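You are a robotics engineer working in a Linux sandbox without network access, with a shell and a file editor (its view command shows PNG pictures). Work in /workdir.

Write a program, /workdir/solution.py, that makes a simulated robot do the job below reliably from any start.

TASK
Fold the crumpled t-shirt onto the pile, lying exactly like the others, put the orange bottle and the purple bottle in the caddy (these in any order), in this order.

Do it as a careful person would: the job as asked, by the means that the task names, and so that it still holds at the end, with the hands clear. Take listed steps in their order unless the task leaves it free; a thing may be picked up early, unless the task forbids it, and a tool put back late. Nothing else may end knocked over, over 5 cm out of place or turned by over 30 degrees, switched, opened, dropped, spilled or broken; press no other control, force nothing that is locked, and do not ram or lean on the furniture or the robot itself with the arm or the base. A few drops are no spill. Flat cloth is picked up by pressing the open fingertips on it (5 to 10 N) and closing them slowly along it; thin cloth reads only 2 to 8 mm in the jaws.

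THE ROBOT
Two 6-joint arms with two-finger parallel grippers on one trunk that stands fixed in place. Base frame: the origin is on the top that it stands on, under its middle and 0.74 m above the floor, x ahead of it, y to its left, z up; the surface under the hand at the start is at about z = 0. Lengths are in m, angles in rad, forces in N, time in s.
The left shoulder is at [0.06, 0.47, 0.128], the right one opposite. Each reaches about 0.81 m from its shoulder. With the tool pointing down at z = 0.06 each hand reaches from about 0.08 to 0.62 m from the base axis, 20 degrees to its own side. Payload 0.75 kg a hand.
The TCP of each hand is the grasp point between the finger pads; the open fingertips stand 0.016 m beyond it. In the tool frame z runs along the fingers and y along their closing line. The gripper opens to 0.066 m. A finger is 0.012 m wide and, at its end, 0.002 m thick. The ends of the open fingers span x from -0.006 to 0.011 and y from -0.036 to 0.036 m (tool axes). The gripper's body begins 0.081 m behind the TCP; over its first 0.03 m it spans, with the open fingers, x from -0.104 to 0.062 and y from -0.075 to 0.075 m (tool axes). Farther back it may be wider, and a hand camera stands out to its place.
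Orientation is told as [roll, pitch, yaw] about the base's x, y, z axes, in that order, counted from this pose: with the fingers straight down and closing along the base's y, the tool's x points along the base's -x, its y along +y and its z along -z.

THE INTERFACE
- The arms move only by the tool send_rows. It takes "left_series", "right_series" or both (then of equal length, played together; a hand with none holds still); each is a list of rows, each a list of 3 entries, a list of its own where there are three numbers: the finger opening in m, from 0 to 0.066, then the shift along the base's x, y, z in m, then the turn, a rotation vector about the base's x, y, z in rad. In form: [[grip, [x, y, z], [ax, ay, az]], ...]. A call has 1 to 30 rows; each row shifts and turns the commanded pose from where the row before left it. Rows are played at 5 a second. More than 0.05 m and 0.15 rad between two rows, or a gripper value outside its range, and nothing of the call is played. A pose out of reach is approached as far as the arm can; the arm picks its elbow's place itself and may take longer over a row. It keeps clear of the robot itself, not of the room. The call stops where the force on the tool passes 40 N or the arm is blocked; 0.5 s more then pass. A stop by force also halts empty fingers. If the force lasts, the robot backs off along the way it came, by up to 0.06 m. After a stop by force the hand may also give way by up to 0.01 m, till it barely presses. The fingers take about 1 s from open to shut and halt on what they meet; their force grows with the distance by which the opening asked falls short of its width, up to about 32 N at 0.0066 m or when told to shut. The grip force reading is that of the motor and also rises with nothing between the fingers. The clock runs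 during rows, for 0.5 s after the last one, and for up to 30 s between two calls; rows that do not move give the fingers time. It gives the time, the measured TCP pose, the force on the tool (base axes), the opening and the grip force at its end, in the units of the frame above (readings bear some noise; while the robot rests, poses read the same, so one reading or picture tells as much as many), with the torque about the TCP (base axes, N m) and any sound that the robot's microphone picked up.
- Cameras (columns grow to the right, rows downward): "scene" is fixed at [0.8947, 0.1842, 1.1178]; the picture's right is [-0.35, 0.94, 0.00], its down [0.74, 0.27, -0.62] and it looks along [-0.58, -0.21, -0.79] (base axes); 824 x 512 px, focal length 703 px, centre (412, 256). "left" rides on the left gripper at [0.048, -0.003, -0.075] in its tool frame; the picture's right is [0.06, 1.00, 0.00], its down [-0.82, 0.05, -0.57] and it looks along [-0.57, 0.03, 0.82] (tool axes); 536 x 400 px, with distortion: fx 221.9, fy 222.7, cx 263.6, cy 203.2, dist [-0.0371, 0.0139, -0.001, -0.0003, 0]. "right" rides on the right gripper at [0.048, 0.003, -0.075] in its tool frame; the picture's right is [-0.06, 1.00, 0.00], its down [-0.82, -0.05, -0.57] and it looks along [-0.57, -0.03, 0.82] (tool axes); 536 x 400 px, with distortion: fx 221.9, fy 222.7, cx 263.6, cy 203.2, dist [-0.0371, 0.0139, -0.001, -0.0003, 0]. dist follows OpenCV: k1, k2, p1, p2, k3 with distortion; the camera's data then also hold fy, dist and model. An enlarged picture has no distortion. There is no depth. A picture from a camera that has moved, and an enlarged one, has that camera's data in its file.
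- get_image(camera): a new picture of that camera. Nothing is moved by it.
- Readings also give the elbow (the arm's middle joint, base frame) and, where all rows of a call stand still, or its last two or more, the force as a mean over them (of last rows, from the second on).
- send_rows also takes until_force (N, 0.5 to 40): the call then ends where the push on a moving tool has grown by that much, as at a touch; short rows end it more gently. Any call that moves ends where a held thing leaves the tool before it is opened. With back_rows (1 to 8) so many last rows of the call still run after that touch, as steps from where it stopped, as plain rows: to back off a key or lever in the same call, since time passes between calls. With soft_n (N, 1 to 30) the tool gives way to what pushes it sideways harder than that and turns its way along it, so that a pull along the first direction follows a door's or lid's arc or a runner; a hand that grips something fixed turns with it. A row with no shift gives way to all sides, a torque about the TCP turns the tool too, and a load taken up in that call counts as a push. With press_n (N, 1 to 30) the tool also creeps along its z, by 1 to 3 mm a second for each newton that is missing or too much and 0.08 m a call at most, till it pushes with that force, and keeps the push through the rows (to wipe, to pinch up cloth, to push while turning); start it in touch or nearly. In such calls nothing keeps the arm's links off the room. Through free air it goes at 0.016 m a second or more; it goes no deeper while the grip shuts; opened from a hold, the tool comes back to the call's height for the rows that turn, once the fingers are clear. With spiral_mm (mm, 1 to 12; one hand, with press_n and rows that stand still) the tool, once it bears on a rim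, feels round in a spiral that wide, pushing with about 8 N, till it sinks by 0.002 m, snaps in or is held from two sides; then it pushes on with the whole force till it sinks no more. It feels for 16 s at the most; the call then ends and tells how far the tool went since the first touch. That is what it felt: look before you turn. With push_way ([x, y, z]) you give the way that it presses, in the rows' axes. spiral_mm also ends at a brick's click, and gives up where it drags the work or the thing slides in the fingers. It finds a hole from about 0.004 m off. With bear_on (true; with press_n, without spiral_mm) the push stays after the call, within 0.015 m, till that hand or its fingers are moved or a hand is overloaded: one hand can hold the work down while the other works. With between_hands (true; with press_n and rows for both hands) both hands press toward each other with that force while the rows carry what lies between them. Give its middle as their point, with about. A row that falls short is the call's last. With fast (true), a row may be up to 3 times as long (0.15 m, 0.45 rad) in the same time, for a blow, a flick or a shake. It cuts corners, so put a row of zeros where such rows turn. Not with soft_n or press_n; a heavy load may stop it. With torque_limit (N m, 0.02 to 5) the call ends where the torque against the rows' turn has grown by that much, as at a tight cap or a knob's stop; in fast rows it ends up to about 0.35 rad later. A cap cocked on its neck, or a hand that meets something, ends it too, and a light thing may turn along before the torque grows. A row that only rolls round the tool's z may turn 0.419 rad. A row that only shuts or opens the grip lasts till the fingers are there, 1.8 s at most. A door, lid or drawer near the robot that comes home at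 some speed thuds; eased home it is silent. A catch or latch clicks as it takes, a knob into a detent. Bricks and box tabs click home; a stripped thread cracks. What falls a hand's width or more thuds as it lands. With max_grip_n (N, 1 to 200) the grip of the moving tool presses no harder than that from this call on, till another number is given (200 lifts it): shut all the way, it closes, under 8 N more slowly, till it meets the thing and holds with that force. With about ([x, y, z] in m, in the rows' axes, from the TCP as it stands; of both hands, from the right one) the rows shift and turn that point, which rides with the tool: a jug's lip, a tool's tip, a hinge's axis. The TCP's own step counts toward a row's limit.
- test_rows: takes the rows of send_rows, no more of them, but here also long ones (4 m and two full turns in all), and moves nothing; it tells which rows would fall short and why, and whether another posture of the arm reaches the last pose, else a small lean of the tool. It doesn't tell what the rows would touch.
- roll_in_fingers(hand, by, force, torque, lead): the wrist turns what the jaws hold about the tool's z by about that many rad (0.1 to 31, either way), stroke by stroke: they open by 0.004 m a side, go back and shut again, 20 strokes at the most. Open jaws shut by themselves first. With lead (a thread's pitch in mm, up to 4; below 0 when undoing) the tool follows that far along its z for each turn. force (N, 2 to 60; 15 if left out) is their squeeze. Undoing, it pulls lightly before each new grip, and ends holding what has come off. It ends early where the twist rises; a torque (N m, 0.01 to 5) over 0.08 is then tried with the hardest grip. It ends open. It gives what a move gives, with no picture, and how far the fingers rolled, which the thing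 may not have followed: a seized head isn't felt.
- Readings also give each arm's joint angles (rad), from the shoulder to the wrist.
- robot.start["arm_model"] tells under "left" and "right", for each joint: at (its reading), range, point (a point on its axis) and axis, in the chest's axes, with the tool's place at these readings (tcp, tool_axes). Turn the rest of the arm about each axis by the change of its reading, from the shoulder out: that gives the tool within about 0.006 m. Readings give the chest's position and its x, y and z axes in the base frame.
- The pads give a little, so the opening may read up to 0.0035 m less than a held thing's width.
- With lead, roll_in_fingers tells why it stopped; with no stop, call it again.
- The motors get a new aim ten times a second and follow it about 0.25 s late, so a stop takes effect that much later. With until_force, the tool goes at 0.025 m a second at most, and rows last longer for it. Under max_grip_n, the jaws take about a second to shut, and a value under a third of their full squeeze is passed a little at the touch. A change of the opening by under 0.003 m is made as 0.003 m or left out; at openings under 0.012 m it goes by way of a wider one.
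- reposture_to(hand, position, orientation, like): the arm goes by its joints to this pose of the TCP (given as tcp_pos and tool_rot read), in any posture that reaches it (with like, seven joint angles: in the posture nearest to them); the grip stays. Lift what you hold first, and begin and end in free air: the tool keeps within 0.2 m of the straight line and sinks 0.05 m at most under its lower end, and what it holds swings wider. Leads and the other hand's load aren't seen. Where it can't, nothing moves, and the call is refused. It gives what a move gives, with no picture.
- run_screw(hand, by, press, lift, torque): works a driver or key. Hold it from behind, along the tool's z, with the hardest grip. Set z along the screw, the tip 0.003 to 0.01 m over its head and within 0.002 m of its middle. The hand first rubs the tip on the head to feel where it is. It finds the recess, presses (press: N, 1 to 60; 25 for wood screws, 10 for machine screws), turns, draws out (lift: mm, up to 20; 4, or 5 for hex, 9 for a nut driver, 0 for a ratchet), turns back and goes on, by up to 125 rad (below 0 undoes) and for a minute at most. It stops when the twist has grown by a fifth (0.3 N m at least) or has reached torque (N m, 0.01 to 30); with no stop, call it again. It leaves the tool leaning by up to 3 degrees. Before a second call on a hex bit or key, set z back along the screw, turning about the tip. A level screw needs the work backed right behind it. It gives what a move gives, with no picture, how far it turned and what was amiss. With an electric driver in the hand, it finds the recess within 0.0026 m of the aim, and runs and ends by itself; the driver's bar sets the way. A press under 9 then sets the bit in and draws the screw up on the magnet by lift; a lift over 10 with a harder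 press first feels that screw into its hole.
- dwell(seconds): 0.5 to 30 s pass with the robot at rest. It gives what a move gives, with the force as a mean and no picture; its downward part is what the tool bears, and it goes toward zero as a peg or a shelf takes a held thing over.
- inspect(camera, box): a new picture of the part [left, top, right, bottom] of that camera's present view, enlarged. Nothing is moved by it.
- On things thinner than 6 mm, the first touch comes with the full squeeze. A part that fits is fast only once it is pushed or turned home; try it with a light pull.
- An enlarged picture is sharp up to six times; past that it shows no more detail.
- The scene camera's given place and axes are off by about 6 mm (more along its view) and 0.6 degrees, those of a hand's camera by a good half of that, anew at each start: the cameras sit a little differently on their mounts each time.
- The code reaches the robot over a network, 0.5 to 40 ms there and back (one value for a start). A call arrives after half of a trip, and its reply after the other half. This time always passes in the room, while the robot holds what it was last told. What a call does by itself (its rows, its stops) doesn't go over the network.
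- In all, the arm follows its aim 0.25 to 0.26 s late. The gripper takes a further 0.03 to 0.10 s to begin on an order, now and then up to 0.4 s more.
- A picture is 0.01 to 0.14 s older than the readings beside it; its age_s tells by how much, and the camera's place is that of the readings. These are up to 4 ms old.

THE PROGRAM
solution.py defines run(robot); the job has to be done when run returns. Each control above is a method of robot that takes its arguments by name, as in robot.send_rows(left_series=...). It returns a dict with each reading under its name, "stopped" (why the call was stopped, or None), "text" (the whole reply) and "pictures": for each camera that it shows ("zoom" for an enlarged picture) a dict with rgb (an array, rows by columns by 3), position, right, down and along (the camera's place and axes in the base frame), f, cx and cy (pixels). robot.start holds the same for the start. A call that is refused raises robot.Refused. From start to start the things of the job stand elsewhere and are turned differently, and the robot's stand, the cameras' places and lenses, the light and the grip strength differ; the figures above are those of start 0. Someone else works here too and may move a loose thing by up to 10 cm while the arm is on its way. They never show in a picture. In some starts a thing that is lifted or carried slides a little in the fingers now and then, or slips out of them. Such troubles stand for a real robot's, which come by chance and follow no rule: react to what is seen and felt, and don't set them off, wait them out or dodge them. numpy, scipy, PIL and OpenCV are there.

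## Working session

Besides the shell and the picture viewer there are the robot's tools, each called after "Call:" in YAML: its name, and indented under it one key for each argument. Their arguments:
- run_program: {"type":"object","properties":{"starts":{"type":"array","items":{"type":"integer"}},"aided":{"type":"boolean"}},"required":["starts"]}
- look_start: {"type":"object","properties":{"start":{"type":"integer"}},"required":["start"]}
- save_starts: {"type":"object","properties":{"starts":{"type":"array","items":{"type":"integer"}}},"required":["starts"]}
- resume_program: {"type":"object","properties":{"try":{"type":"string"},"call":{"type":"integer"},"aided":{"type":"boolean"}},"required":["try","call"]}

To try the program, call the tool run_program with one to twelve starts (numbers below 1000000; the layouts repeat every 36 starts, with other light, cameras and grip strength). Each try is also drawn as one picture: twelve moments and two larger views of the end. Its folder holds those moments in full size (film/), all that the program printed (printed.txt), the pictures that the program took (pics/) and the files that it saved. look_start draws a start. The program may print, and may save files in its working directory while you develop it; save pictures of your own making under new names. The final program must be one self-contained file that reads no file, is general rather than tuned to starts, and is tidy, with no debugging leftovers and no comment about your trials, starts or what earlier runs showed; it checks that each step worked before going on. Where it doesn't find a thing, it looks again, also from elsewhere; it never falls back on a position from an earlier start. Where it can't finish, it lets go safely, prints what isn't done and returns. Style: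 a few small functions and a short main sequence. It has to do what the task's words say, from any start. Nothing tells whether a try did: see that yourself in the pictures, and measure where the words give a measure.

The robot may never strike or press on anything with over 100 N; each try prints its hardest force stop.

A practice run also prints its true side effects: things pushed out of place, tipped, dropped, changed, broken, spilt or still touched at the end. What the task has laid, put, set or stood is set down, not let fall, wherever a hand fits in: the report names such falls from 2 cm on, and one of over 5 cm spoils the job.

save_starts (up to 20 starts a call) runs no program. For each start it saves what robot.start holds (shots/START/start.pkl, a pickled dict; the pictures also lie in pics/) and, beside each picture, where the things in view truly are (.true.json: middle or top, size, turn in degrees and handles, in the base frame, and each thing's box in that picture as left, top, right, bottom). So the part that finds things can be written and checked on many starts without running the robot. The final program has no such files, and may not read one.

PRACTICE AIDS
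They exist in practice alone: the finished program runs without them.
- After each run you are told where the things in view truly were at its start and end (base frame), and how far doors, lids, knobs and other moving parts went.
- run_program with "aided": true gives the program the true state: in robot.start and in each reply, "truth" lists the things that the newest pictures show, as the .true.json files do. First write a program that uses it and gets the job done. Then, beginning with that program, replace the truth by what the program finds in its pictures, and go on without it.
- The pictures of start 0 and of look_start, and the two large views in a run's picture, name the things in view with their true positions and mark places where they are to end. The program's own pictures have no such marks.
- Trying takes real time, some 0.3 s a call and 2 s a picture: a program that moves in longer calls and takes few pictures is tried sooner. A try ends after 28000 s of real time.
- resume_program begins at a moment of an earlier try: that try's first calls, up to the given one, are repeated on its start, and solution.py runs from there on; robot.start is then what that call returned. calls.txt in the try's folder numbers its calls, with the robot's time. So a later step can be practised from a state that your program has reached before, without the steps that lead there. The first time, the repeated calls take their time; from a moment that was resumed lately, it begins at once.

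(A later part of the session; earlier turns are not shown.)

Call:
run_program:
  starts: [1,2,3,4,5,6,8,11]
  aided: true

```text
start 1: the program ran to its end; ended at 286 s after 172 calls; force stops 0; side effects: none; picture: runs/032_start1/film.png
truly, at the start (base frame, m): painting t-shirt middle [0.272, 0.044, 0.032], its own corners (two of the hem, then the upper outer ends) [[0.349, 0.064, 0.001], [0.279, 0.042, 0.001], [0.205, 0.133, 0.001], [0.341, -0.021, 0.001]], the middle of its top edge [0.185, 0.051, 0.005], 20% lying open; orange bottle middle [0.444, -0.199, 0.044], turned 108.0 degrees; paint caddy top [0.286, -0.271, 0.004], turned -86.0 degrees; purple bottle middle [0.389, -0.338, 0.044], turned -79.0 degrees; folded t-shirt middle [0.35, 0.497, 0.039], turned 80.0 degrees; folded t-shirt middle [0.342, 0.503, 0.018], turned 79.0 degrees; shirt board middle [0.345, 0.495, 0.004], turned 79.0 degrees; caddy middle [0.286, -0.271, 0.02], turned -86.0 degrees
truly, at the end (base frame, m): painting t-shirt middle [0.365, 0.49, 0.062], its own corners (two of the hem, then the upper outer ends) [[0.289, 0.407, 0.032], [0.311, 0.554, 0.059], [0.344, 0.627, 0.003], [0.351, 0.452, 0.075]], the middle of its top edge [0.235, 0.45, 0.049], 32% lying open; orange bottle middle [0.287, -0.241, 0.048], turned -180.0 degrees; paint caddy top [0.286, -0.271, 0.004], turned -86.0 degrees; purple bottle middle [0.29, -0.299, 0.048], turned 24.0 degrees; folded t-shirt middle [0.349, 0.505, 0.039], turned 81.0 degrees; caddy middle [0.286, -0.271, 0.02], turned -86.0 degrees; folded t-shirt middle [0.341, 0.511, 0.018], turned 79.0 degrees; shirt board middle [0.344, 0.503, 0.004], turned 80.0 degrees
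> [0.275 0.045] [0.36  0.503] [  0.288  -0.27  -87.   ] {'orange': array([ 0.444, -0.202]), 'purple': array([ 0.392, -0.34 ])} 0.03
> board [  0.355   0.495 -11.205] [ 0.295  0.301 -8.   ] [ 0.317  0.295 -9.438] [-0.108 -0.088  0.109  0.095]
> laid [-0.113 -0.104  0.113  0.107]

start 2: the program ran to its end; ended at 256 s after 148 calls; force stops 0; side effects: shirt board was pushed out of place; picture: runs/032_start2/film.png
truly, at the start (base frame, m): painting t-shirt middle [0.261, 0.126, 0.032], its own corners (two of the hem, then the upper outer ends) [[0.34, 0.133, 0.001], [0.268, 0.122, 0.001], [0.207, 0.223, 0.001], [0.319, 0.051, 0.001]], the middle of its top edge [0.175, 0.145, 0.005], 21% lying open; orange bottle middle [0.436, -0.185, 0.044], turned 84.0 degrees; paint caddy top [0.263, -0.24, 0.004], turned -50.0 degrees; purple bottle middle [0.408, -0.296, 0.044], turned 133.0 degrees; caddy middle [0.263, -0.24, 0.02], turned -50.0 degrees
truly, at the end (base frame, m): painting t-shirt middle [0.347, 0.529, 0.064], its own corners (two of the hem, then the upper outer ends) [[0.336, 0.446, 0.061], [0.252, 0.555, 0.051], [0.331, 0.534, 0.061], [0.336, 0.469, 0.056]], the middle of its top edge [0.235, 0.474, 0.048], 31% lying open; orange bottle middle [0.49, -0.355, 0.044], turned 85.0 degrees; paint caddy top [0.263, -0.24, 0.004], turned -50.0 degrees; purple bottle middle [0.408, -0.296, 0.044], turned 133.0 degrees; caddy middle [0.263, -0.24, 0.02], turned -50.0 degrees; folded t-shirt middle [0.339, 0.526, 0.039], turned 122.0 degrees; folded t-shirt middle [0.335, 0.524, 0.018], turned 120.0 degrees; shirt board middle [0.324, 0.439, 0.004], turned 134.0 degrees
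> [0.263 0.124] [0.325 0.52 ] [  0.262  -0.244 -51.   ] {'orange': array([ 0.434, -0.19 ]), 'purple': array([ 0.406, -0.306])} 0.03
> board [0.318 0.511 9.392] [0.295 0.257 0.   ] [ 0.288  0.257 -1.313] [-0.105 -0.09   0.113  0.095]
> laid [-0.119 -0.101  0.11   0.105]
FAILED 148 the pile's board is not to be seen

start 3: the program ran to its end; ended at 280 s after 173 calls; force stops 0; side effects: none; picture: runs/032_start3/film.png
truly, at the start (base frame, m): painting t-shirt middle [0.359, 0.074, 0.032], its own corners (two of the hem, then the upper outer ends) [[0.438, 0.083, 0.001], [0.366, 0.072, 0.001], [0.304, 0.171, 0.001], [0.418, 0.001, 0.001]], the middle of its top edge [0.273, 0.093, 0.005], 21% lying open; orange bottle middle [0.437, -0.242, 0.044], turned 119.0 degrees; paint caddy top [0.258, -0.292, 0.004], turned 90.0 degrees; purple bottle middle [0.35, -0.348, 0.044], turned 19.0 degrees; caddy middle [0.258, -0.292, 0.02], turned 90.0 degrees
truly, at the end (base frame, m): painting t-shirt middle [0.353, 0.517, 0.062], its own corners (two of the hem, then the upper outer ends) [[0.32, 0.402, 0.026], [0.26, 0.548, 0.053], [0.335, 0.591, 0.064], [0.357, 0.556, 0.069]], the middle of its top edge [0.254, 0.456, 0.054], 30% lying open; orange bottle middle [0.254, -0.261, 0.048], turned -171.0 degrees; paint caddy top [0.258, -0.292, 0.004], turned 90.0 degrees; purple bottle middle [0.252, -0.317, 0.048], turned 119.0 degrees; folded t-shirt middle [0.335, 0.51, 0.039], turned 112.0 degrees; caddy middle [0.258, -0.292, 0.02], turned 90.0 degrees; folded t-shirt middle [0.328, 0.506, 0.018], turned 110.0 degrees; shirt board middle [0.333, 0.505, 0.004], turned 111.0 degrees
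> [0.361 0.079] [0.335 0.512] [  0.262  -0.288 -90.   ] {'orange': array([ 0.438, -0.244]), 'purple': array([ 0.352, -0.344])} 0.03
> board [ 0.341  0.499 20.204] [0.33  0.281 0.   ] [ 0.361  0.278 -1.738] [-0.109 -0.087  0.108  0.096]
> laid [-0.111 -0.104  0.11   0.114]

start 4: the program ran to its end; ended at 261 s after 163 calls; force stops 0; side effects: none; picture: runs/032_start4/film.png
truly, at the start (base frame, m): painting t-shirt middle [0.283, 0.006, 0.032], its own corners (two of the hem, then the upper outer ends) [[0.362, 0.019, 0.001], [0.29, 0.003, 0.001], [0.223, 0.099, 0.001], [0.347, -0.065, 0.001]], the middle of its top edge [0.197, 0.019, 0.005], 20% lying open; orange bottle middle [0.371, -0.307, 0.044], turned -54.0 degrees; paint caddy top [0.257, -0.357, 0.004], turned 74.0 degrees; purple bottle middle [0.434, -0.386, 0.044], turned -46.0 degrees; folded t-shirt middle [0.324, 0.429, 0.039], turned 78.0 degrees; shirt board middle [0.32, 0.428, 0.004], turned 77.0 degrees; caddy middle [0.257, -0.357, 0.02], turned 74.0 degrees
truly, at the end (base frame, m): painting t-shirt middle [0.343, 0.428, 0.064], its own corners (two of the hem, then the upper outer ends) [[0.23, 0.376, 0.051], [0.293, 0.491, 0.064], [0.332, 0.563, 0.009], [0.334, 0.418, 0.063]], the middle of its top edge [0.221, 0.393, 0.052], 30% lying open; orange bottle middle [0.265, -0.328, 0.048], turned 11.0 degrees; paint caddy top [0.258, -0.357, 0.004], turned 74.0 degrees; purple bottle middle [0.251, -0.381, 0.048], turned 10.0 degrees; folded t-shirt middle [0.324, 0.436, 0.039], turned 78.0 degrees; folded t-shirt middle [0.317, 0.44, 0.018], turned 76.0 degrees; caddy middle [0.258, -0.357, 0.02], turned 74.0 degrees; shirt board middle [0.32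, 0.434, 0.004], turned 77.0 degrees
> [0.286 0.009] [0.33  0.439] [ 0.26  -0.356 75.   ] {'orange': array([ 0.376, -0.306]), 'purple': array([ 0.44 , -0.386])} 0.03
> board [  0.324   0.428 -13.284] [ 0.295  0.299 -8.   ] [  0.3     0.309 -10.032] [-0.107 -0.088  0.11   0.095]
> laid [-0.111 -0.098  0.116  0.108]

start 5: the program ran to its end; ended at 276 s after 173 calls; force stops 0; side effects: none; picture: runs/032_start5/film.png
truly, at the start (base frame, m): painting t-shirt middle [0.36, 0.081, 0.032], its own corners (two of the hem, then the upper outer ends) [[0.433, 0.113, 0.001], [0.367, 0.08, 0.001], [0.279, 0.157, 0.001], [0.438, 0.028, 0.001]], the middle of its top edge [0.273, 0.074, 0.005], 20% lying open; orange bottle middle [0.435, -0.262, 0.044], turned 98.0 degrees; paint caddy top [0.27, -0.267, 0.004], turned 87.0 degrees; purple bottle middle [0.368, -0.388, 0.044], turned -3.0 degrees; folded t-shirt middle [0.378, 0.463, 0.039], turned 66.0 degrees; folded t-shirt middle [0.372, 0.46, 0.018], turned 64.0 degrees; shirt board middle [0.374, 0.462, 0.004], turned 65.0 degrees; caddy middle [0.27, -0.267, 0.02], turned 87.0 degrees
truly, at the end (base frame, m): painting t-shirt middle [0.392, 0.462, 0.063], its own corners (two of the hem, then the upper outer ends) [[0.295, 0.433, 0.051], [0.357, 0.589, 0.042], [0.38, 0.513, 0.054], [0.348, 0.481, 0.054]], the middle of its top edge [0.285, 0.519, 0.051], 31% lying open; orange bottle middle [0.272, -0.236, 0.048], turned 166.0 degrees; paint caddy top [0.27, -0.267, 0.004], turned 87.0 degrees; purple bottle middle [0.268, -0.293, 0.048], turned 105.0 degrees; folded t-shirt middle [0.377, 0.471, 0.039], turned 65.0 degrees; caddy middle [0.27, -0.267, 0.02], turned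 87.0 degrees; folded t-shirt middle [0.37, 0.467, 0.018], turned 64.0 degrees; shirt board middle [0.372, 0.47, 0.004], turned 64.0 degrees
> [0.361 0.084] [0.381 0.473] [ 0.276 -0.264 87.   ] {'orange': array([ 0.44, -0.26]), 'purple': array([ 0.372, -0.382])} 0.03
> board [  0.374   0.462 -25.345] [ 0.295  0.271 -8.   ] [ 0.311  0.265 -9.444] [-0.107 -0.087  0.106  0.095]
> laid [-0.111 -0.099  0.116  0.109]

start 6: the program ran to its end; ended at 153 s after 88 calls; force stops 0; side effects: paint shirt is still touched; picture: runs/032_start6/film.png
truly, at the start (base frame, m): painting t-shirt middle [0.239, 0.181, 0.032], its own corners (two of the hem, then the upper outer ends) [[0.318, 0.181, 0.001], [0.245, 0.177, 0.001], [0.195, 0.283, 0.001], [0.29, 0.101, 0.001]], the middle of its top edge [0.156, 0.208, 0.005], 21% lying open; orange bottle middle [0.361, -0.21, 0.044], turned -163.0 degrees; paint caddy top [0.229, -0.238, 0.004], turned 97.0 degrees; purple bottle middle [0.353, -0.302, 0.044], turned -3.0 degrees; caddy middle [0.229, -0.238, 0.02], turned 97.0 degrees
truly, at the end (base frame, m): painting t-shirt middle [0.34, 0.028, 0.016], its own corners (two of the hem, then the upper outer ends) [[0.425, -0.029, 0.04], [0.216, -0.031, 0.002], [0.336, 0.15, 0.003], [0.344, 0.029, 0.019]], the middle of its top edge [0.459, -0.016, 0.002], 32% lying open; orange bottle middle [0.455, -0.319, 0.044], turned 177.0 degrees; paint caddy top [0.229, -0.238, 0.004], turned 97.0 degrees; purple bottle middle [0.353, -0.302, 0.044], turned -3.0 degrees; caddy middle [0.229, -0.238, 0.02], turned 97.0 degrees; folded t-shirt middle [0.376, 0.536, 0.018], turned 74.0 degrees; shirt board middle [0.378, 0.531, 0.004], turned 75.0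 degrees; folded t-shirt middle [0.383, 0.533, 0.039], turned 76.0 degrees
> [0.246 0.18 ] [0.39  0.545] [  0.234  -0.236 -84.   ] {'orange': array([ 0.366, -0.218]), 'purple': array([ 0.356, -0.304])} 0.03
FAILED 88 the cloth is not in the fingers

start 8: the program ran to its end; ended at 293 s after 172 calls; force stops 0; side effects: none; picture: runs/032_start8/film.png
truly, at the start (base frame, m): painting t-shirt middle [0.351, 0.151, 0.032], its own corners (two of the hem, then the upper outer ends) [[0.428, 0.133, 0.001], [0.356, 0.146, 0.001], [0.331, 0.26, 0.001], [0.382, 0.061, 0.001]], the middle of its top edge [0.276, 0.196, 0.005], 21% lying open; orange bottle middle [0.411, -0.212, 0.044], turned -26.0 degrees; paint caddy top [0.271, -0.223, 0.004], turned 122.0 degrees; purple bottle middle [0.43, -0.342, 0.044], turned -137.0 degrees; folded t-shirt middle [0.357, 0.493, 0.039], turned 70.0 degrees; folded t-shirt middle [0.35, 0.492, 0.018], turned 68.0 degrees; caddy middle [0.271, -0.223, 0.02], turned 122.0 degrees; shirt board middle [0.352, 0.492, 0.004], turned 69.0 degrees
truly, at the end (base frame, m): painting t-shirt middle [0.365, 0.491, 0.063], its own corners (two of the hem, then the upper outer ends) [[0.275, 0.447, 0.051], [0.349, 0.592, 0.051], [0.356, 0.621, 0.054], [0.35, 0.481, 0.061]], the middle of its top edge [0.237, 0.451, 0.065], 30% lying open; orange bottle middle [0.251, -0.194, 0.048], turned 78.0 degrees; paint caddy top [0.271, -0.223, 0.004], turned 122.0 degrees; purple bottle middle [0.283, -0.245, 0.048], turned -35.0 degrees; folded t-shirt middle [0.355, 0.502, 0.039], turned 70.0 degrees; caddy middle [0.271, -0.223, 0.02], turned 122.0 degrees; folded t-shirt middle [0.348, 0.502, 0.018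], turned 69.0 degrees; shirt board middle [0.35, 0.501, 0.004], turned 69.0 degrees
> [0.35  0.156] [0.356 0.506] [  0.272  -0.218 -60.   ] {'orange': array([ 0.41 , -0.206]), 'purple': array([ 0.432, -0.344])} 0.056
> board [  0.351   0.493 -21.305] [ 0.295  0.329 -8.   ] [ 0.302  0.326 -9.253] [-0.107 -0.087  0.109  0.095]
> laid [-0.112 -0.1    0.108  0.113]

start 11: the program crashed; ended at 225 s after 127 calls; force stops 0; side effects: shirt board was pushed out of place; picture: runs/032_start11/film.png
truly, at the start (base frame, m): painting t-shirt middle [0.271, 0.149, 0.032], its own corners (two of the hem, then the upper outer ends) [[0.351, 0.139, 0.001], [0.278, 0.145, 0.001], [0.241, 0.256, 0.001], [0.312, 0.063, 0.001]], the middle of its top edge [0.193, 0.188, 0.005], 21% lying open; orange bottle middle [0.421, -0.157, 0.044], turned 163.0 degrees; paint caddy top [0.259, -0.226, 0.004], turned 99.0 degrees; purple bottle middle [0.39, -0.302, 0.044], turned -106.0 degrees; caddy middle [0.259, -0.226, 0.02], turned 99.0 degrees
truly, at the end (base frame, m): painting t-shirt middle [0.364, 0.303, 0.066], its own corners (two of the hem, then the upper outer ends) [[0.269, 0.218, 0.051], [0.291, 0.412, 0.062], [0.341, 0.336, 0.055], [0.396, 0.287, 0.07]], the middle of its top edge [0.255, 0.26, 0.06], 28% lying open; orange bottle middle [0.494, -0.327, 0.044], turned 163.0 degrees; paint caddy top [0.259, -0.226, 0.004], turned 99.0 degrees; purple bottle middle [0.39, -0.302, 0.044], turned -106.0 degrees; folded t-shirt middle [0.341, 0.303, 0.039], turned 89.0 degrees; folded t-shirt middle [0.333, 0.303, 0.018], turned 87.0 degrees; shirt board middle [0.337, 0.3, 0.004], turned 88.0 degrees
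> [0.269 0.153] [0.395 0.547] [  0.26   -0.226 -81.   ] {'orange': array([ 0.422, -0.162]), 'purple': array([ 0.396, -0.304])} 0.064
> board [0.387 0.529 2.598] [0.34  0.301 0.   ] [ 0.334  0.303 -1.75 ] [-0.106 -0.09   0.112  0.095]
Traceback (most recent call last):
  File "solution.py", line 902, in run
    arms.rest('right'); board,cams=find_board(arms,board); print('> laid',extent(arms,cams,board,0.07).ravel()); spy.shot((430,220,730,470))
    ~~~~~~~~~^^^^^^^^^
  File "solution.py", line 181, in rest
    self.move({hand: (vec(0.28, 0.06 + 0.36 * SIDE[hand], 0.25), tool(-30 * SIDE[hand]), OPEN)})
    ~~~~~~~~~^^^^^^^^^^^^^^^^^^^^^^^^^^^^^^^^^^^^^^^^^^^^^^^^^^^^^^^^^^^^^^^^^^^^^^^^^^^^^^^^^^^
  File "solution.py", line 166, in move
    self.reply = self.robot.send_rows(**{key: rows[key][first:first + 30] for key in rows}, **options)
                 ~~~~~~~~~~~~~~~~~~~~^^^^^^^^^^^^^^^^^^^^^^^^^^^^^^^^^^^^^^^^^^^^^^^^^^^^^^^^^^^^^^^^^
  File "solution.py", line 824, in call
    r=getattr(s.r,name)(**kw); s.n+=1
Refused: row 7 steps farther than a row can; nothing moved
```

```bash
cd /workdir && ls runs/032_start1 runs/032_start1/pics | head -120 | tr '\n' ' '; cat dev/mont.py; cat runs/032_start1/log.txt | cut -c1-200
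```

```text
runs/032_start1: calls.txt film film.png log.txt pics printed.txt solution.py st top037.png top048.png top067.png top083.png top094.png top123.png views.pkl  runs/032_start1/pics: 000_left.json 000_left.png 000_right.json 000_right.png 000_scene.json 000_scene.png 002_left.json 002_left.png 003_right.json 003_right.png 005_left.json 005_left.png 006_right.json 006_right.png 009_left.json 009_left.png 010_right.json 010_right.png 012_left.json 012_left.png 013_right.json 013_right.png 015_left.json 015_left.png 016_right.json 016_right.png 019_left.json 019_left.png 020_right.json 020_right.png 022_left.json 022_left.png 023_right.json 023_right.png 026_left.json 026_left.png 027_right.json 027_right.png 030_right.json 030_right.png 042_left.json 042_left.png 043_right.json 043_right.png 056_left.json 056_left.png 057_right.json 057_right.png 081_left.json 081_left.png 082_right.json 082_right.png 101_left.json 101_left.png 102_right.json 102_right.png 114_left.json 114_left.png 115_right.json 115_right.png 119_left.json 119_left.png 121_left.json 121_left.png 128_left.json 128_left.png 130_left.json 130_left.png 146_left.json 146_left.png 148_left.json 148_left.png 149_zoom.json 149_zoom.png 156_left.json 156_left.png 158_left.json 158_left.png 161_right.json 161_right.png 164_right.json 164_right.png 166_right.json 166_right.png 173_right.json 173_right.png 180_right.json 180_right.png 182_right.json 182_right.png 184_right.json 184_right.png 187_right.json 187_right.png 194_right.json 194_right.png 201_right.json 201_right.png import sys, cv2, numpy as np
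def mont(ims,out,cols=3,w=536,labels=None):
    t=[]
    for i,im in enumerate(ims):
        lab=labels[i] if labels else ''
        if isinstance(im,str): lab=lab or '/'.join(im.split('/')[-3::2]); im=cv2.imread(im)
        im=cv2.resize(im,(w,int(round(im.shape[0]*w/im.shape[1]))),interpolation=cv2.INTER_AREA)
        cv2.putText(im,lab,(4,im.shape[0]-6),0,0.45,(0,0,255),1); t.append(im)
    rows=[]
    for k in range(0,len(t),cols):
        r=t[k:k+cols]; h=max(i.shape[0] for i in r)
        r=[np.pad(i,((0,h-i.shape[0]),(0,0),(0,0))) for i in r]+[np.zeros((h,w,3),np.uint8)]*(cols-len(r))
        rows.append(np.hstack(r))
    cv2.imwrite(out,np.vstack(rows))
if __name__=='__main__':
    mont(sys.argv[3:],'/workdir/view/m.png',int(sys.argv[1]),int(sys.argv[2]))
[1] survey.look:389 t=1.6 w=2 | l [232 480 331] F[ 2 -1  1] g0.0659 | r [ 201 -248  329] F[1 2 1] g0.0659 
[4] survey.look:389 t=3.6 w=5 | l [354 382 206] F[-2  0 -1] g0.0659 | r [ 358 -362  215] F[0 0 3] g0.0659 
[7] survey.look:389 t=6.7 w=11 | l [195 309 269] F[ 0  0 -3] g0.0659 | r [188  79 261] F[-2 -9 -5] g0.0659 
[10] survey.look:389 t=8.5 w=14 | l [190 111 271] F[-1  4 -3] g0.0659 | r [ 193 -114  270] F[2 5 3] g0.0659 
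[13] survey.look:389 t=10.5 w=18 | l [308  80 239] F[-4  6 -3] g0.0659 | r [ 417 -179  192] F[-5 -3 -1] g0.0659 
[16] survey.look:389 t=12.6 w=22 | l [421 309 187] F[ 5 -2  1] g0.0659 | r [311  64 237] F[-5 -8 -4] g0.0659 
[19] survey.look:389 t=16.0 w=28 | l [322 272 290] F[-1  0 -2] g0.0659 | r [ 324 -105  286] F[4 5 2] g0.0659 
[22] survey.look:389 t=18.2 w=32 | l [168 258 226] F[ 2 -3  2] g0.0659 | r [ 199 -343  282] F[2 2 2] g0.0659 
> [0.275 0.045] [0.36  0.503] [  0.288  -0.27  -87.   ] {'orange': array([ 0.444, -0.202]), 'purple': array([ 0.392, -0.34 ])} 0.03
[25] hover_over_bottle.look:389 t=28.7 w=51 | r [ 436 -206  129] F[-5 -4 -1] g0.0659 
[27] make_room.pick_bottle:585 t=29.6 w=53 | r [ 448 -200  110] F[1 0 2] g0.0659 
[28] make_room.pick_bottle:586 t=30.7 w=55 | r [ 444 -201   36] F[1 0 2] g0.0659 
[29] make_room.pick_bottle:587 t=32.5 w=56 | r [ 445 -203   34] F[ 0 -1  5] g0.0364 
[30] run.make_room:635 t=34.2 w=59 | r [ 489 -321   67] F[ 6  2 -1] g0.0364 
[31] make_room.set_bottle_down:596 t=35.1 w=61 | r [ 489 -321   47] F[ 5  2 -1] g0.0364 
[32] make_room.set_bottle_down:597 t=36.7 w=62 | r [ 492 -321   35] F[0 1 1] g0.0364 
[33] make_room.set_bottle_down:598 t=37.8 w=64 | r [ 492 -322   33] F[-1 -1  0] g0.0554 
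[34] make_room.set_bottle_down:599 t=39.1 w=65 | r [ 491 -323  134] F[ 0  0 -3] g0.0554 
[35] shirt_outline.look:389 t=41.9 w=68 | l [274 236 289] F[-2  3 -3] g0.0659 | r [ 279 -143  298] F[ 0  1 -2] g0.0659 
   truth [[0.349, 0.064, 0.001], [0.279, 0.042, 0.001], [0.205, 0.133, 0.001], [0.341, -0.021, 0.001]] neck [0.185, 0.051, 0.005] top 0.111 corners [[0.381, 0.014, 0.004], [0.202, 0.152, 0.009], [0.16
[38] spread_by_cuffs.pinch:687 t=44.6 w=76 | l [209 114  21] F[ 0 -1  1] g0.0356 | r [337 -28  25] F[2 1 3] g0.0356 
[39] spread_by_cuffs.pinch:688 t=45.8 w=96 | l [207 113   3] F[ 0 -1  2] g0.0356 | r [337 -26   2] F[-4 -6  3] g0.0356 
[40] spread_by_cuffs.pinch:689 t=51.9 w=240 | l [207 112   2] F[ 0 -2  9] g0.0065 | r [336 -21   1] F[-1 -2  9] g0.004 
[41] run.spread_by_cuffs:725 t=55.5 w=340 | l [240 247 370] F[ 0  0 -2] g0.0043 | r [ 245 -185  367] F[-1  1 -3] g0.0032 
[42] run.spread_by_cuffs:727 t=57.6 w=388 | l [ 90 242 317] F[ 1 -2  0] g0.0043 | r [  88 -183  317] F[0 5 5] g0.0032 
[43] run.spread_by_cuffs:728 t=61.9 w=485 | l [363 246  13] F[-3  2  1] g0.0043 | r [ 363 -187   15] F[-4 -3  2] g0.0032 
[44] run.spread_by_cuffs:731 t=63.1 w=505 | l [364 245  13] F[-2  0  0] g0.0302 | r [ 366 -187   15] F[-4 -4  0] g0.0302 
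[45] look.rise:176 t=64.4 w=523 | l [367 246 141] F[ 1  0 -2] g0.0302 | r [ 367 -186  139] F[ 1  0 -3] g0.0302 
[46] shirt_outline.look:389 t=67.2 w=530 | l [303 255 294] F[ 0  0 -2] g0.0659 | r [ 303 -195  294] F[ 0  1 -4] g0.0659 
   truth [[0.156, -0.09, 0.001], [0.111, 0.214, 0.012], [0.37, 0.255, 0.003], [0.368, -0.175, 0.014]] neck [0.249, 0.039, 0.006] top 0.031 corners [[0.369, -0.195, 0.007], [0.377, 0.269, 0.002], [0.11
[49] lay_face_down.pinch:687 t=71.3 w=537 | l [128 206  26] F[0 0 2] g0.0403 | r [130 -84  27] F[0 2 2] g0.0403 
[50] lay_face_down.pinch:688 t=72.4 w=549 | l [128 204   3] F[ 0 -1  1] g0.0403 | r [129 -80   5] F[-1  1  2] g0.0403 
[51] lay_face_down.pinch:689 t=74.4 w=577 | l [129 201   2] F[ 1 -1  7] g0.0029 | r [131 -75   0] F[ 1  2 11] g0.004 
[52] run.lay_face_down:748 t=79.6 w=657 | l [522 170 439] F[-3  2 -4] g0.0029 | r [ 520 -108  439] F[-2 -1 -1] g0.004 
[53] run.lay_face_down:752 t=84.6 w=738 | l [114 168  31] F[0 0 3] g0.0029 | r [ 115 -112   29] F[1 3 1] g0.0036 
[54] run.lay_face_down:754 t=85.3 w=751 | l [111 168  13] F[ 0 -1  2] g0.0029 | r [ 110 -110   11] F[0 1 2] g0.0036 
[55] lay_face_down.fold_over:697 t=88.5 w=779 | l [112  82  21] F[ 0 -1  2] g0.0029 
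[56] lay_face_down.fold_over:701 t=89.7 w=786 | l [111  80  12] F[ 1 -1  2] g0.0198 
[57] lay_face_down.fold_over:702 t=90.6 w=792 | l [112  64   9] F[-2  4  0] g0.0198 
[58] lay_face_down.fold_over:703 t=91.8 w=799 | l [112  58 101] F[-1  0 -3] g0.0198 
[59] run.lay_face_down:757 t=93.5 w=809 | l [250 255 180] F[ 3 -3  1] g0.0198 
[60] lay_face_down.fold_over:697 t=96.9 w=829 | r [114 -18  25] F[0 1 2] g0.0036 
[61] lay_face_down.fold_over:701 t=98.0 w=837 | r [112 -20  12] F[0 2 4] g0.0198 
[62] lay_face_down.fold_over:702 t=98.9 w=842 | r [112  -5   7] F[ 0 -5  1] g0.0198 
[63] lay_face_down.fold_over:703 t=100.1 w=849 | r [112   2  97] F[ 0 -1 -3] g0.0198 
[64] run.lay_face_down:757 t=101.8 w=853 | r [ 251 -194  184] F[2 4 1] g0.0198 
[65] shirt_outline.look:389 t=105.2 w=856 | l [320 271 291] F[-3  1 -3] g0.0655 | r [ 317 -212  291] F[-4 -2 -4] g0.0659 
   truth [[0.13, -0.031, 0.021], [0.107, 0.065, 0.016], [0.384, 0.183, 0.001], [0.335, -0.134, 0.007]] neck [0.473, -0.024, 0.005] top 0.054 corners [[0.471, -0.079, 0.002], [0.404, 0.194, 0.009], [0.
[68] fold_sleeves.pinch:687 t=109.3 w=862 | l [358 169  19] F[1 0 1] g0.0317 | r [ 351 -170   21] F[0 1 1] g0.032 
[69] fold_sleeves.pinch:688 t=110.5 w=867 | l [358 167   4] F[ 0 -1  3] g0.0317 | r [ 350 -169    3] F[1 0 4] g0.032 
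[70] fold_sleeves.pinch:689 t=116.7 w=918 | l [358 162   1] F[ 1 -3  8] g0.0054 | r [ 350 -166    1] F[-1  0  8] g0.004 
[71] fold_sleeves.fold_over:697 t=120.0 w=946 | l [362 110  23] F[1 0 2] g0.005 
[72] fold_sleeves.fold_over:701 t=121.2 w=956 | l [362 104  14] F[1 0 2] g0.0202 
[73] fold_sleeves.fold_over:702 t=122.3 w=965 | l [361  72  11] F[-3  4  1] g0.0202 
[74] fold_sleeves.fold_over:703 t=123.5 w=975 | l [365  66 100] F[ 0 -1 -2] g0.0202 
[75] run.fold_sleeves:778 t=125.0 w=990 | l [322 254 185] F[ 3 -3  1] g0.0202 
[76] fold_sleeves.fold_over:697 t=128.9 w=1021 | r [360  35  22] F[-3 -6  0] g0.004 
[77] fold_sleeves.fold_over:701 t=130.1 w=1028 | r [360  42  20] F[-3 -5  0] g0.0198 
[78] fold_sleeves.fold_over:702 t=131.2 w=1039 | r [362  79  21] F[2 4 2] g0.0198 
[79] fold_sleeves.fold_over:703 t=132.4 w=1046 | r [360  77  97] F[ 0  0 -3] g0.0198 
[80] run.fold_sleeves:778 t=134.3 w=1050 | r [ 324 -194  193] F[4 4 2] g0.0198 
[81] shirt_outline.look:389 t=137.7 w=1053 | l [317 202 291] F[-3  2 -3] g0.0659 | r [ 317 -144  292] F[-4 -3 -5] g0.0659 
   truth [[0.14, -0.023, 0.022], [0.124, 0.078, 0.015], [0.368, 0.125, 0.001], [0.348, 0.007, 0.024]] neck [0.467, -0.028, 0.002] top 0.052 corners [[0.465, -0.055, 0.008], [0.43, 0.155, 0.009], [0.09
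[84] halve.pinch:687 t=140.6 w=1059 | l [115 113  25] F[0 0 2] g0.0403 | r [113 -16  24] F[0 1 1] g0.0403 
[85] halve.pinch:688 t=141.7 w=1076 | l [113 112   8] F[ 0 -2  4] g0.0403 | r [108 -14   8] F[0 0 2] g0.0403 
[86] halve.pinch:689 t=147.9 w=1160 | l [115 111   7] F[0 2 9] g0.004 | r [111 -10   4] F[ 0 -4  9] g0.0036 
[87] halve.fold_over:697 t=153.4 w=1233 | l [429 101  29] F[ 0 -1  2] g0.004 | r [422 -25  29] F[0 1 2] g0.0036 
[88] halve.fold_over:701 t=154.5 w=1250 | l [433 102  22] F[ 1 -1  2] g0.0198 | r [428 -27  20] F[2 2 2] g0.0194 
[89] halve.fold_over:702 t=155.4 w=1267 | l [450 104  17] F[-5  3  1] g0.0198 | r [445 -30  17] F[-5 -5  0] g0.0194 
[90] halve.fold_over:703 t=156.6 w=1280 | l [455  99 107] F[ 0 -1 -2] g0.0198 | r [449 -26 103] F[ 0  0 -2] g0.0194 
[91] look.rise:176 t=157.5 w=1286 | l [457  99 151] F[ 1  0 -2] g0.0198 | r [451 -25 152] F[ 0  0 -2] g0.0194 
[92] shirt_outline.look:389 t=159.2 w=1288 | l [363 187 298] F[ 0  0 -2] g0.0659 | r [ 366 -127  300] F[ 0 -1 -3] g0.0659 
   truth [[0.457, -0.038, 0.018], [0.457, 0.087, 0.011], [0.368, 0.134, 0.001], [0.345, 0.006, 0.019]] neck [0.467, -0.028, 0.002] top 0.051 corners [[0.465, -0.049, 0.011], [0.433, 0.157, 0.004], [0.
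[95] run.rest:181 t=161.8 w=1293 | r [ 278 -299  263] F[3 3 2] g0.0659 
[96] find_board.look:389 t=165.1 w=1297 | l [240 428 323] F[ 2 -1  2] g0.0659 
[98] find_board.look:389 t=166.7 w=1300 | l [235 578 307] F[-2 -1 -3] g0.0659 
[100] slide_pile.push_board:530 t=171.3 w=1306 | l [391 623  18] F[0 1 1] g0.0659 
[101] slide_pile.push_board:531 t=172.4 w=1307 | l [388 619   0] F[ 0  4 15] g0.0659 
[102] slide_pile.push_board:532 t=177.1 w=1315 | l [320 406   2] F[4 1 2] g0.0659 
[103] slide_pile.push_board:533 t=178.6 w=1318 | l [324 449 164] F[ 0  0 -3] g0.0659 
[104] find_board.look:389 t=182.0 w=1321 | l [171 247 315] F[-2  3 -4] g0.0659 
[106] find_board.look:389 t=183.6 w=1323 | l [188 390 313] F[ 1 -1  2] g0.0659 
> board [  0.355   0.495 -11.205] [ 0.295  0.301 -8.   ] [ 0.317  0.295 -9.438] [-0.108 -0.088  0.109  0.095]
[108] lay_on_pile.pinch:687 t=187.6 w=1330 | l [297 138  21] F[1 0 1] g0.0464 | r [284 -41  26] F[1 1 2] g0.0468 
[109] lay_on_pile.pinch:688 t=188.6 w=1337 | l [300 136   9] F[1 0 2] g0.0464 | r [284 -39  10] F[0 1 4] g0.0468 
[110] lay_on_pile.pinch:689 t=190.9 w=1358 | l [303 133   6] F[-2  4 10] g0.004 | r [285 -36   8] F[-1 -3  8] g0.0076 
[111] run.lay_on_pile:803 t=194.2 w=1396 | l [398 134 321] F[-6  3 -5] g0.004 | r [386 -32 304] F[ 0  1 -3] g0.0072 
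[112] run.lay_on_pile:811 t=197.6 w=1435 | l [205 405 317] F[ 2 -2  2] g0.004 | r [172 230 321] F[ 2 -4 -1] g0.0072 
[113] run.lay_on_pile:813 t=200.5 w=1470 | l [340 383 136] F[-2  0 -1] g0.004 | r [318 206 143] F[-2 -4  0] g0.0072 
[114] run.lay_on_pile:814 t=202.3 w=1492 | l [410 372  75] F[-3 -1  0] g0.004 | r [378 199  73] F[-4 -8  1] g0.0072 
[115] run.lay_on_pile:815 t=203.6 w=1510 | l [412 370  75] F[-2  1  1] g0.0299 | r [385 199  74] F[-4 -5  2] g0.0302 
[116] run.lay_on_pile:816 t=205.6 w=1529 | l [443 367 169] F[ 0  0 -2] g0.0299 | r [412 198 152] F[ 1  3 -1] g0.0302 
[117] rest.rise:176 t=206.7 w=1530 | r [414 199 201] F[ 1  3 -3] g0.0302 
[118] run.rest:181 t=209.7 w=1534 | r [ 283 -299  287] F[3 3 3] g0.0659 
[119] find_board.look:389 t=213.0 w=1539 | l [187 241 320] F[-1  3 -4] g0.0659 
[121] find_board.look:389 t=214.6 w=1542 | l [212 386 312] F[ 2 -2  3] g0.0659 
> laid [-0.113 -0.104  0.113  0.107]
   truth own [[0.257, 0.198, 0.032], [0.275, 0.345, 0.059], [0.307, 0.424, 0.005], [0.318, 0.245, 0.075]] neck [0.202, 0.24, 0.048] top 0.091 corners [[0.427, 0.388, 0.07], [0.311, 0.443, 0.007], [0.2
[124] slide_pile.push_board:530 t=219.3 w=1549 | l [290 168  16] F[ 1 -2  2] g0.0659 
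[125] slide_pile.push_board:531 t=220.4 w=1551 | l [293 169   0] F[-1 -1 11] g0.0655 
[126] slide_pile.push_board:532 t=225.0 w=1635 | l [331 392   0] F[ 3 -4  0] g0.0659 
[127] slide_pile.push_board:533 t=226.5 w=1654 | l [321 349 164] F[ 1  0 -2] g0.0659 
[128] find_board.look:389 t=229.9 w=1658 | l [225 441 316] F[ 0 -1 -2] g0.0659 
[130] find_board.look:389 t=231.5 w=1662 | l [250 590 312] F[-2 -2 -2] g0.0659 
[132] run.rest:181 t=233.2 w=1666 | l [281 423 252] F[0 0 2] g0.0659 
[133] find_caddy.look:389 t=234.8 w=1668 | r [ 245 -275  222] F[2 2 2] g0.0659 
[135] find_caddy.look:389 t=237.6 w=1673 | r [ 275 -312  220] F[0 0 0] g0.0659 
[137] hover_over_bottle.look:389 t=240.7 w=1679 | r [ 486 -324  131] F[-6 -2 -1] g0.0659 
[139] stow_bottle.pick_bottle:585 t=241.5 w=1681 | r [ 495 -322  110] F[1 1 2] g0.0659 
[140] stow_bottle.pick_bottle:586 t=242.7 w=1683 | r [ 491 -320   37] F[0 0 2] g0.0659 
[141] stow_bottle.pick_bottle:587 t=244.5 w=1686 | r [ 490 -320   32] F[-4 -2  0] g0.0364 
[142] run.stow_bottle:663 t=245.7 w=1688 | r [ 490 -319  134] F[ 0 -1 -4] g0.0364 
[143] run.stow_bottle:664 t=248.2 w=1692 | r [ 290 -243  164] F[3 3 1] g0.0364 
[144] run.stow_bottle:665 t=249.3 w=1694 | r [ 285 -244  101] F[1 0 1] g0.0364 
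[146] stow_bottle.set_bottle_down:596 t=250.5 w=1697 | r [ 287 -243   47] F[1 1 2] g0.0364 
[147] stow_bottle.set_bottle_down:597 t=252.1 w=1701 | r [ 287 -243   38] F[0 0 8] g0.0364 
[148] stow_bottle.set_bottle_down:598 t=254.2 w=1704 | r [ 287 -243   38] F[-1 -1  0] g0.0554 
[149] stow_bottle.set_bottle_down:599 t=255.6 w=1705 | r [ 284 -244  137] F[ 1  1 -3] g0.0554 
[150] hover_over_bottle.look:389 t=256.5 w=1706 | r [ 287 -242  139] F[2 2 0] g0.0655 
[152] find_caddy.look:389 t=259.8 w=1711 | r [ 245 -277  220] F[ 1  0 -4] g0.0655 
[154] find_caddy.look:389 t=262.5 w=1714 | r [ 275 -314  225] F[1 0 0] g0.0655 
[156] hover_over_bottle.look:389 t=266.5 w=1721 | r [ 387 -341  134] F[-4 -2 -2] g0.0655 
[158] stow_bottle.pick_bottle:585 t=267.3 w=1725 | r [ 394 -340  110] F[0 0 2] g0.0655 
[159] stow_bottle.pick_bottle:586 t=268.5 w=1726 | r [ 390 -341   37] F[0 1 1] g0.0655 
[160] stow_bottle.pick_bottle:587 t=270.3 w=1729 | r [ 389 -340   33] F[0 1 2] g0.0367 
[161] run.stow_bottle:663 t=271.2 w=1731 | r [ 386 -342   95] F[ 0  1 -3] g0.0367 
[162] run.stow_bottle:664 t=274.6 w=1739 | r [ 294 -299  113] F[3 2 0] g0.0367 
[163] run.stow_bottle:665 t=275.5 w=1741 | r [ 288 -301   97] F[3 3 0] g0.0367 
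[165] stow_bottle.set_bottle_down:596 t=276.7 w=1745 | r [ 290 -301   50] F[1 1 2] g0.0367 
[166] stow_bottle.set_bottle_down:597 t=278.2 w=1748 | r [ 290 -301   37] F[ 0 -1 12] g0.0367 
[167] stow_bottle.set_bottle_down:598 t=280.0 w=1751 | r [ 290 -301   37] F[ 0 -1  0] g0.0554 
[168] stow_bottle.set_bottle_down:599 t=281.3 w=1754 | r [ 287 -303  139] F[ 0  0 -3] g0.0554 
[169] hover_over_bottle.look:389 t=282.3 w=1756 | r [ 292 -299  140] F[4 3 1] g0.0655 
[171] rest.rise:176 t=283.3 w=1758 | r [ 291 -300  195] F[ 0  1 -4] g0.0655 
[172] run.rest:181 t=285.6 w=1762 | r [ 282 -300  252] F[-2 -2 -2] g0.0655 
```

View /workdir/runs/032_start1/film.png

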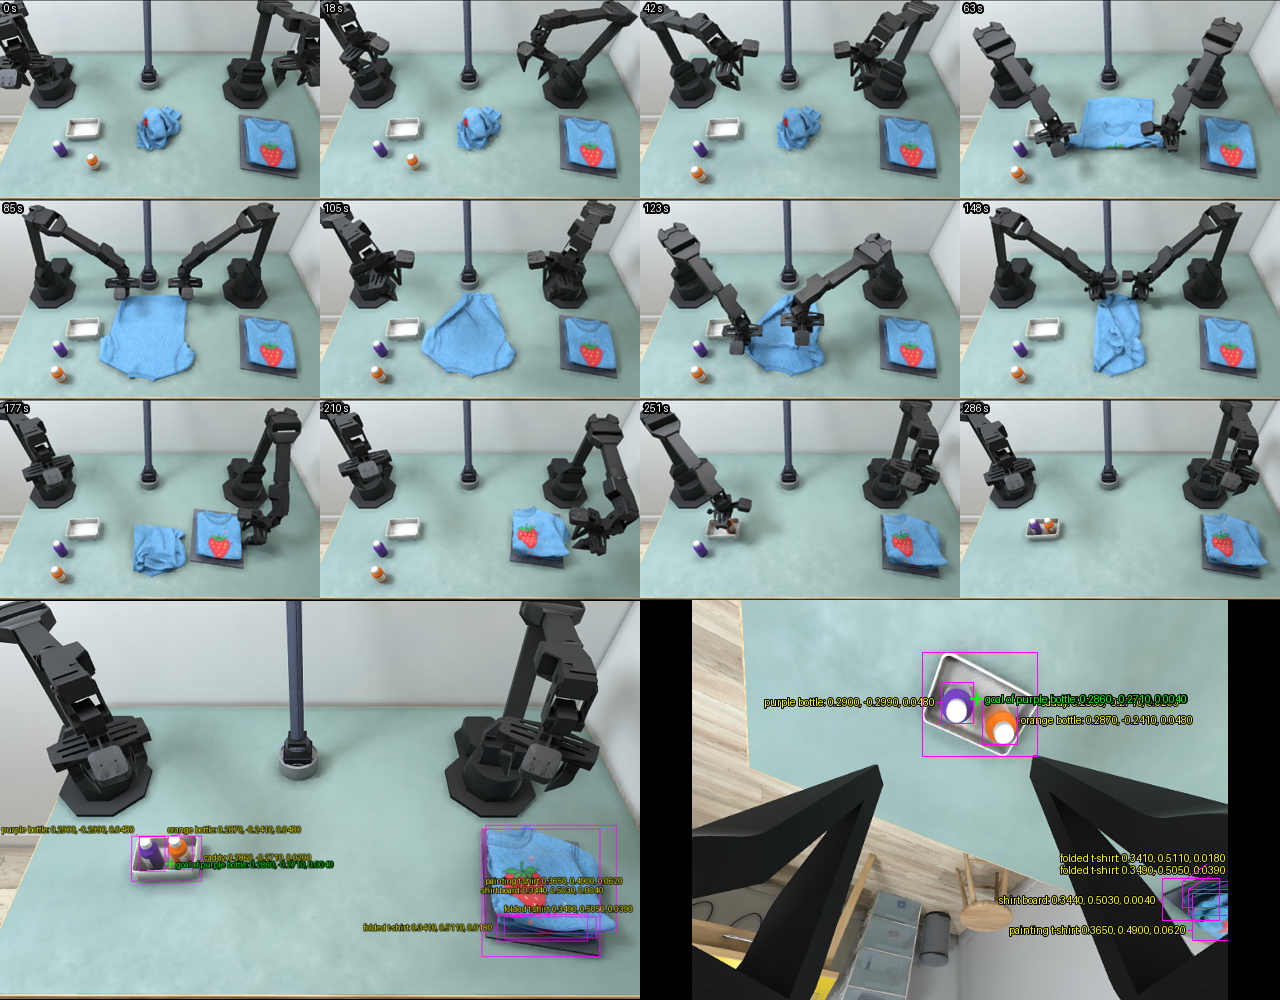

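```bash
cd /workdir && f=""; for s in 1 2 3 4; do f="$f $(ls runs/032_start$s/top*.png | tail -n +2 | tr '\n' ' ')"; done; python3 dev/mont.py 5 380 $f; cp view/m.png view/m1.png; f=""; for s in 5 8 11 6; do g=$(ls runs/032_start$s/top*.png | tail -n +2 | tr '\n' ' '); f="$f $g"; [ $s = 11 ] && f="$f runs/032_start11/top037.png"; done; python3 dev/mont.py 5 380 $f; ls runs/032_start11 runs/032_start6
```

```text
runs/032_start11:
calls.txt
film
film.png
log.txt
pics
printed.txt
solution.py
st
top038.png
top049.png
top068.png
top084.png
top095.png
views.pkl

runs/032_start6:
calls.txt
film
film.png
log.txt
pics
printed.txt
solution.py
st
top038.png
top049.png
top068.png
top084.png
views.pkl[ WARN:0@0.130] global loadsave.cpp:275 findDecoder imread_('runs/032_start11/top037.png'): can't open/read file: check file path/integrity
Traceback (most recent call last):
  File "/workdir/dev/mont.py", line 16, in <module>
    mont(sys.argv[3:],'/workdir/view/m.png',int(sys.argv[1]),int(sys.argv[2]))
    ~~~~^^^^^^^^^^^^^^^^^^^^^^^^^^^^^^^^^^^^^^^^^^^^^^^^^^^^^^^^^^^^^^^^^^^^^^
  File "/workdir/dev/mont.py", line 7, in mont
    im=cv2.resize(im,(w,int(round(im.shape[0]*w/im.shape[1]))),interpolation=cv2.INTER_AREA)
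                                  ^^^^^^^^
AttributeError: 'NoneType' object has no attribute 'shape'
```

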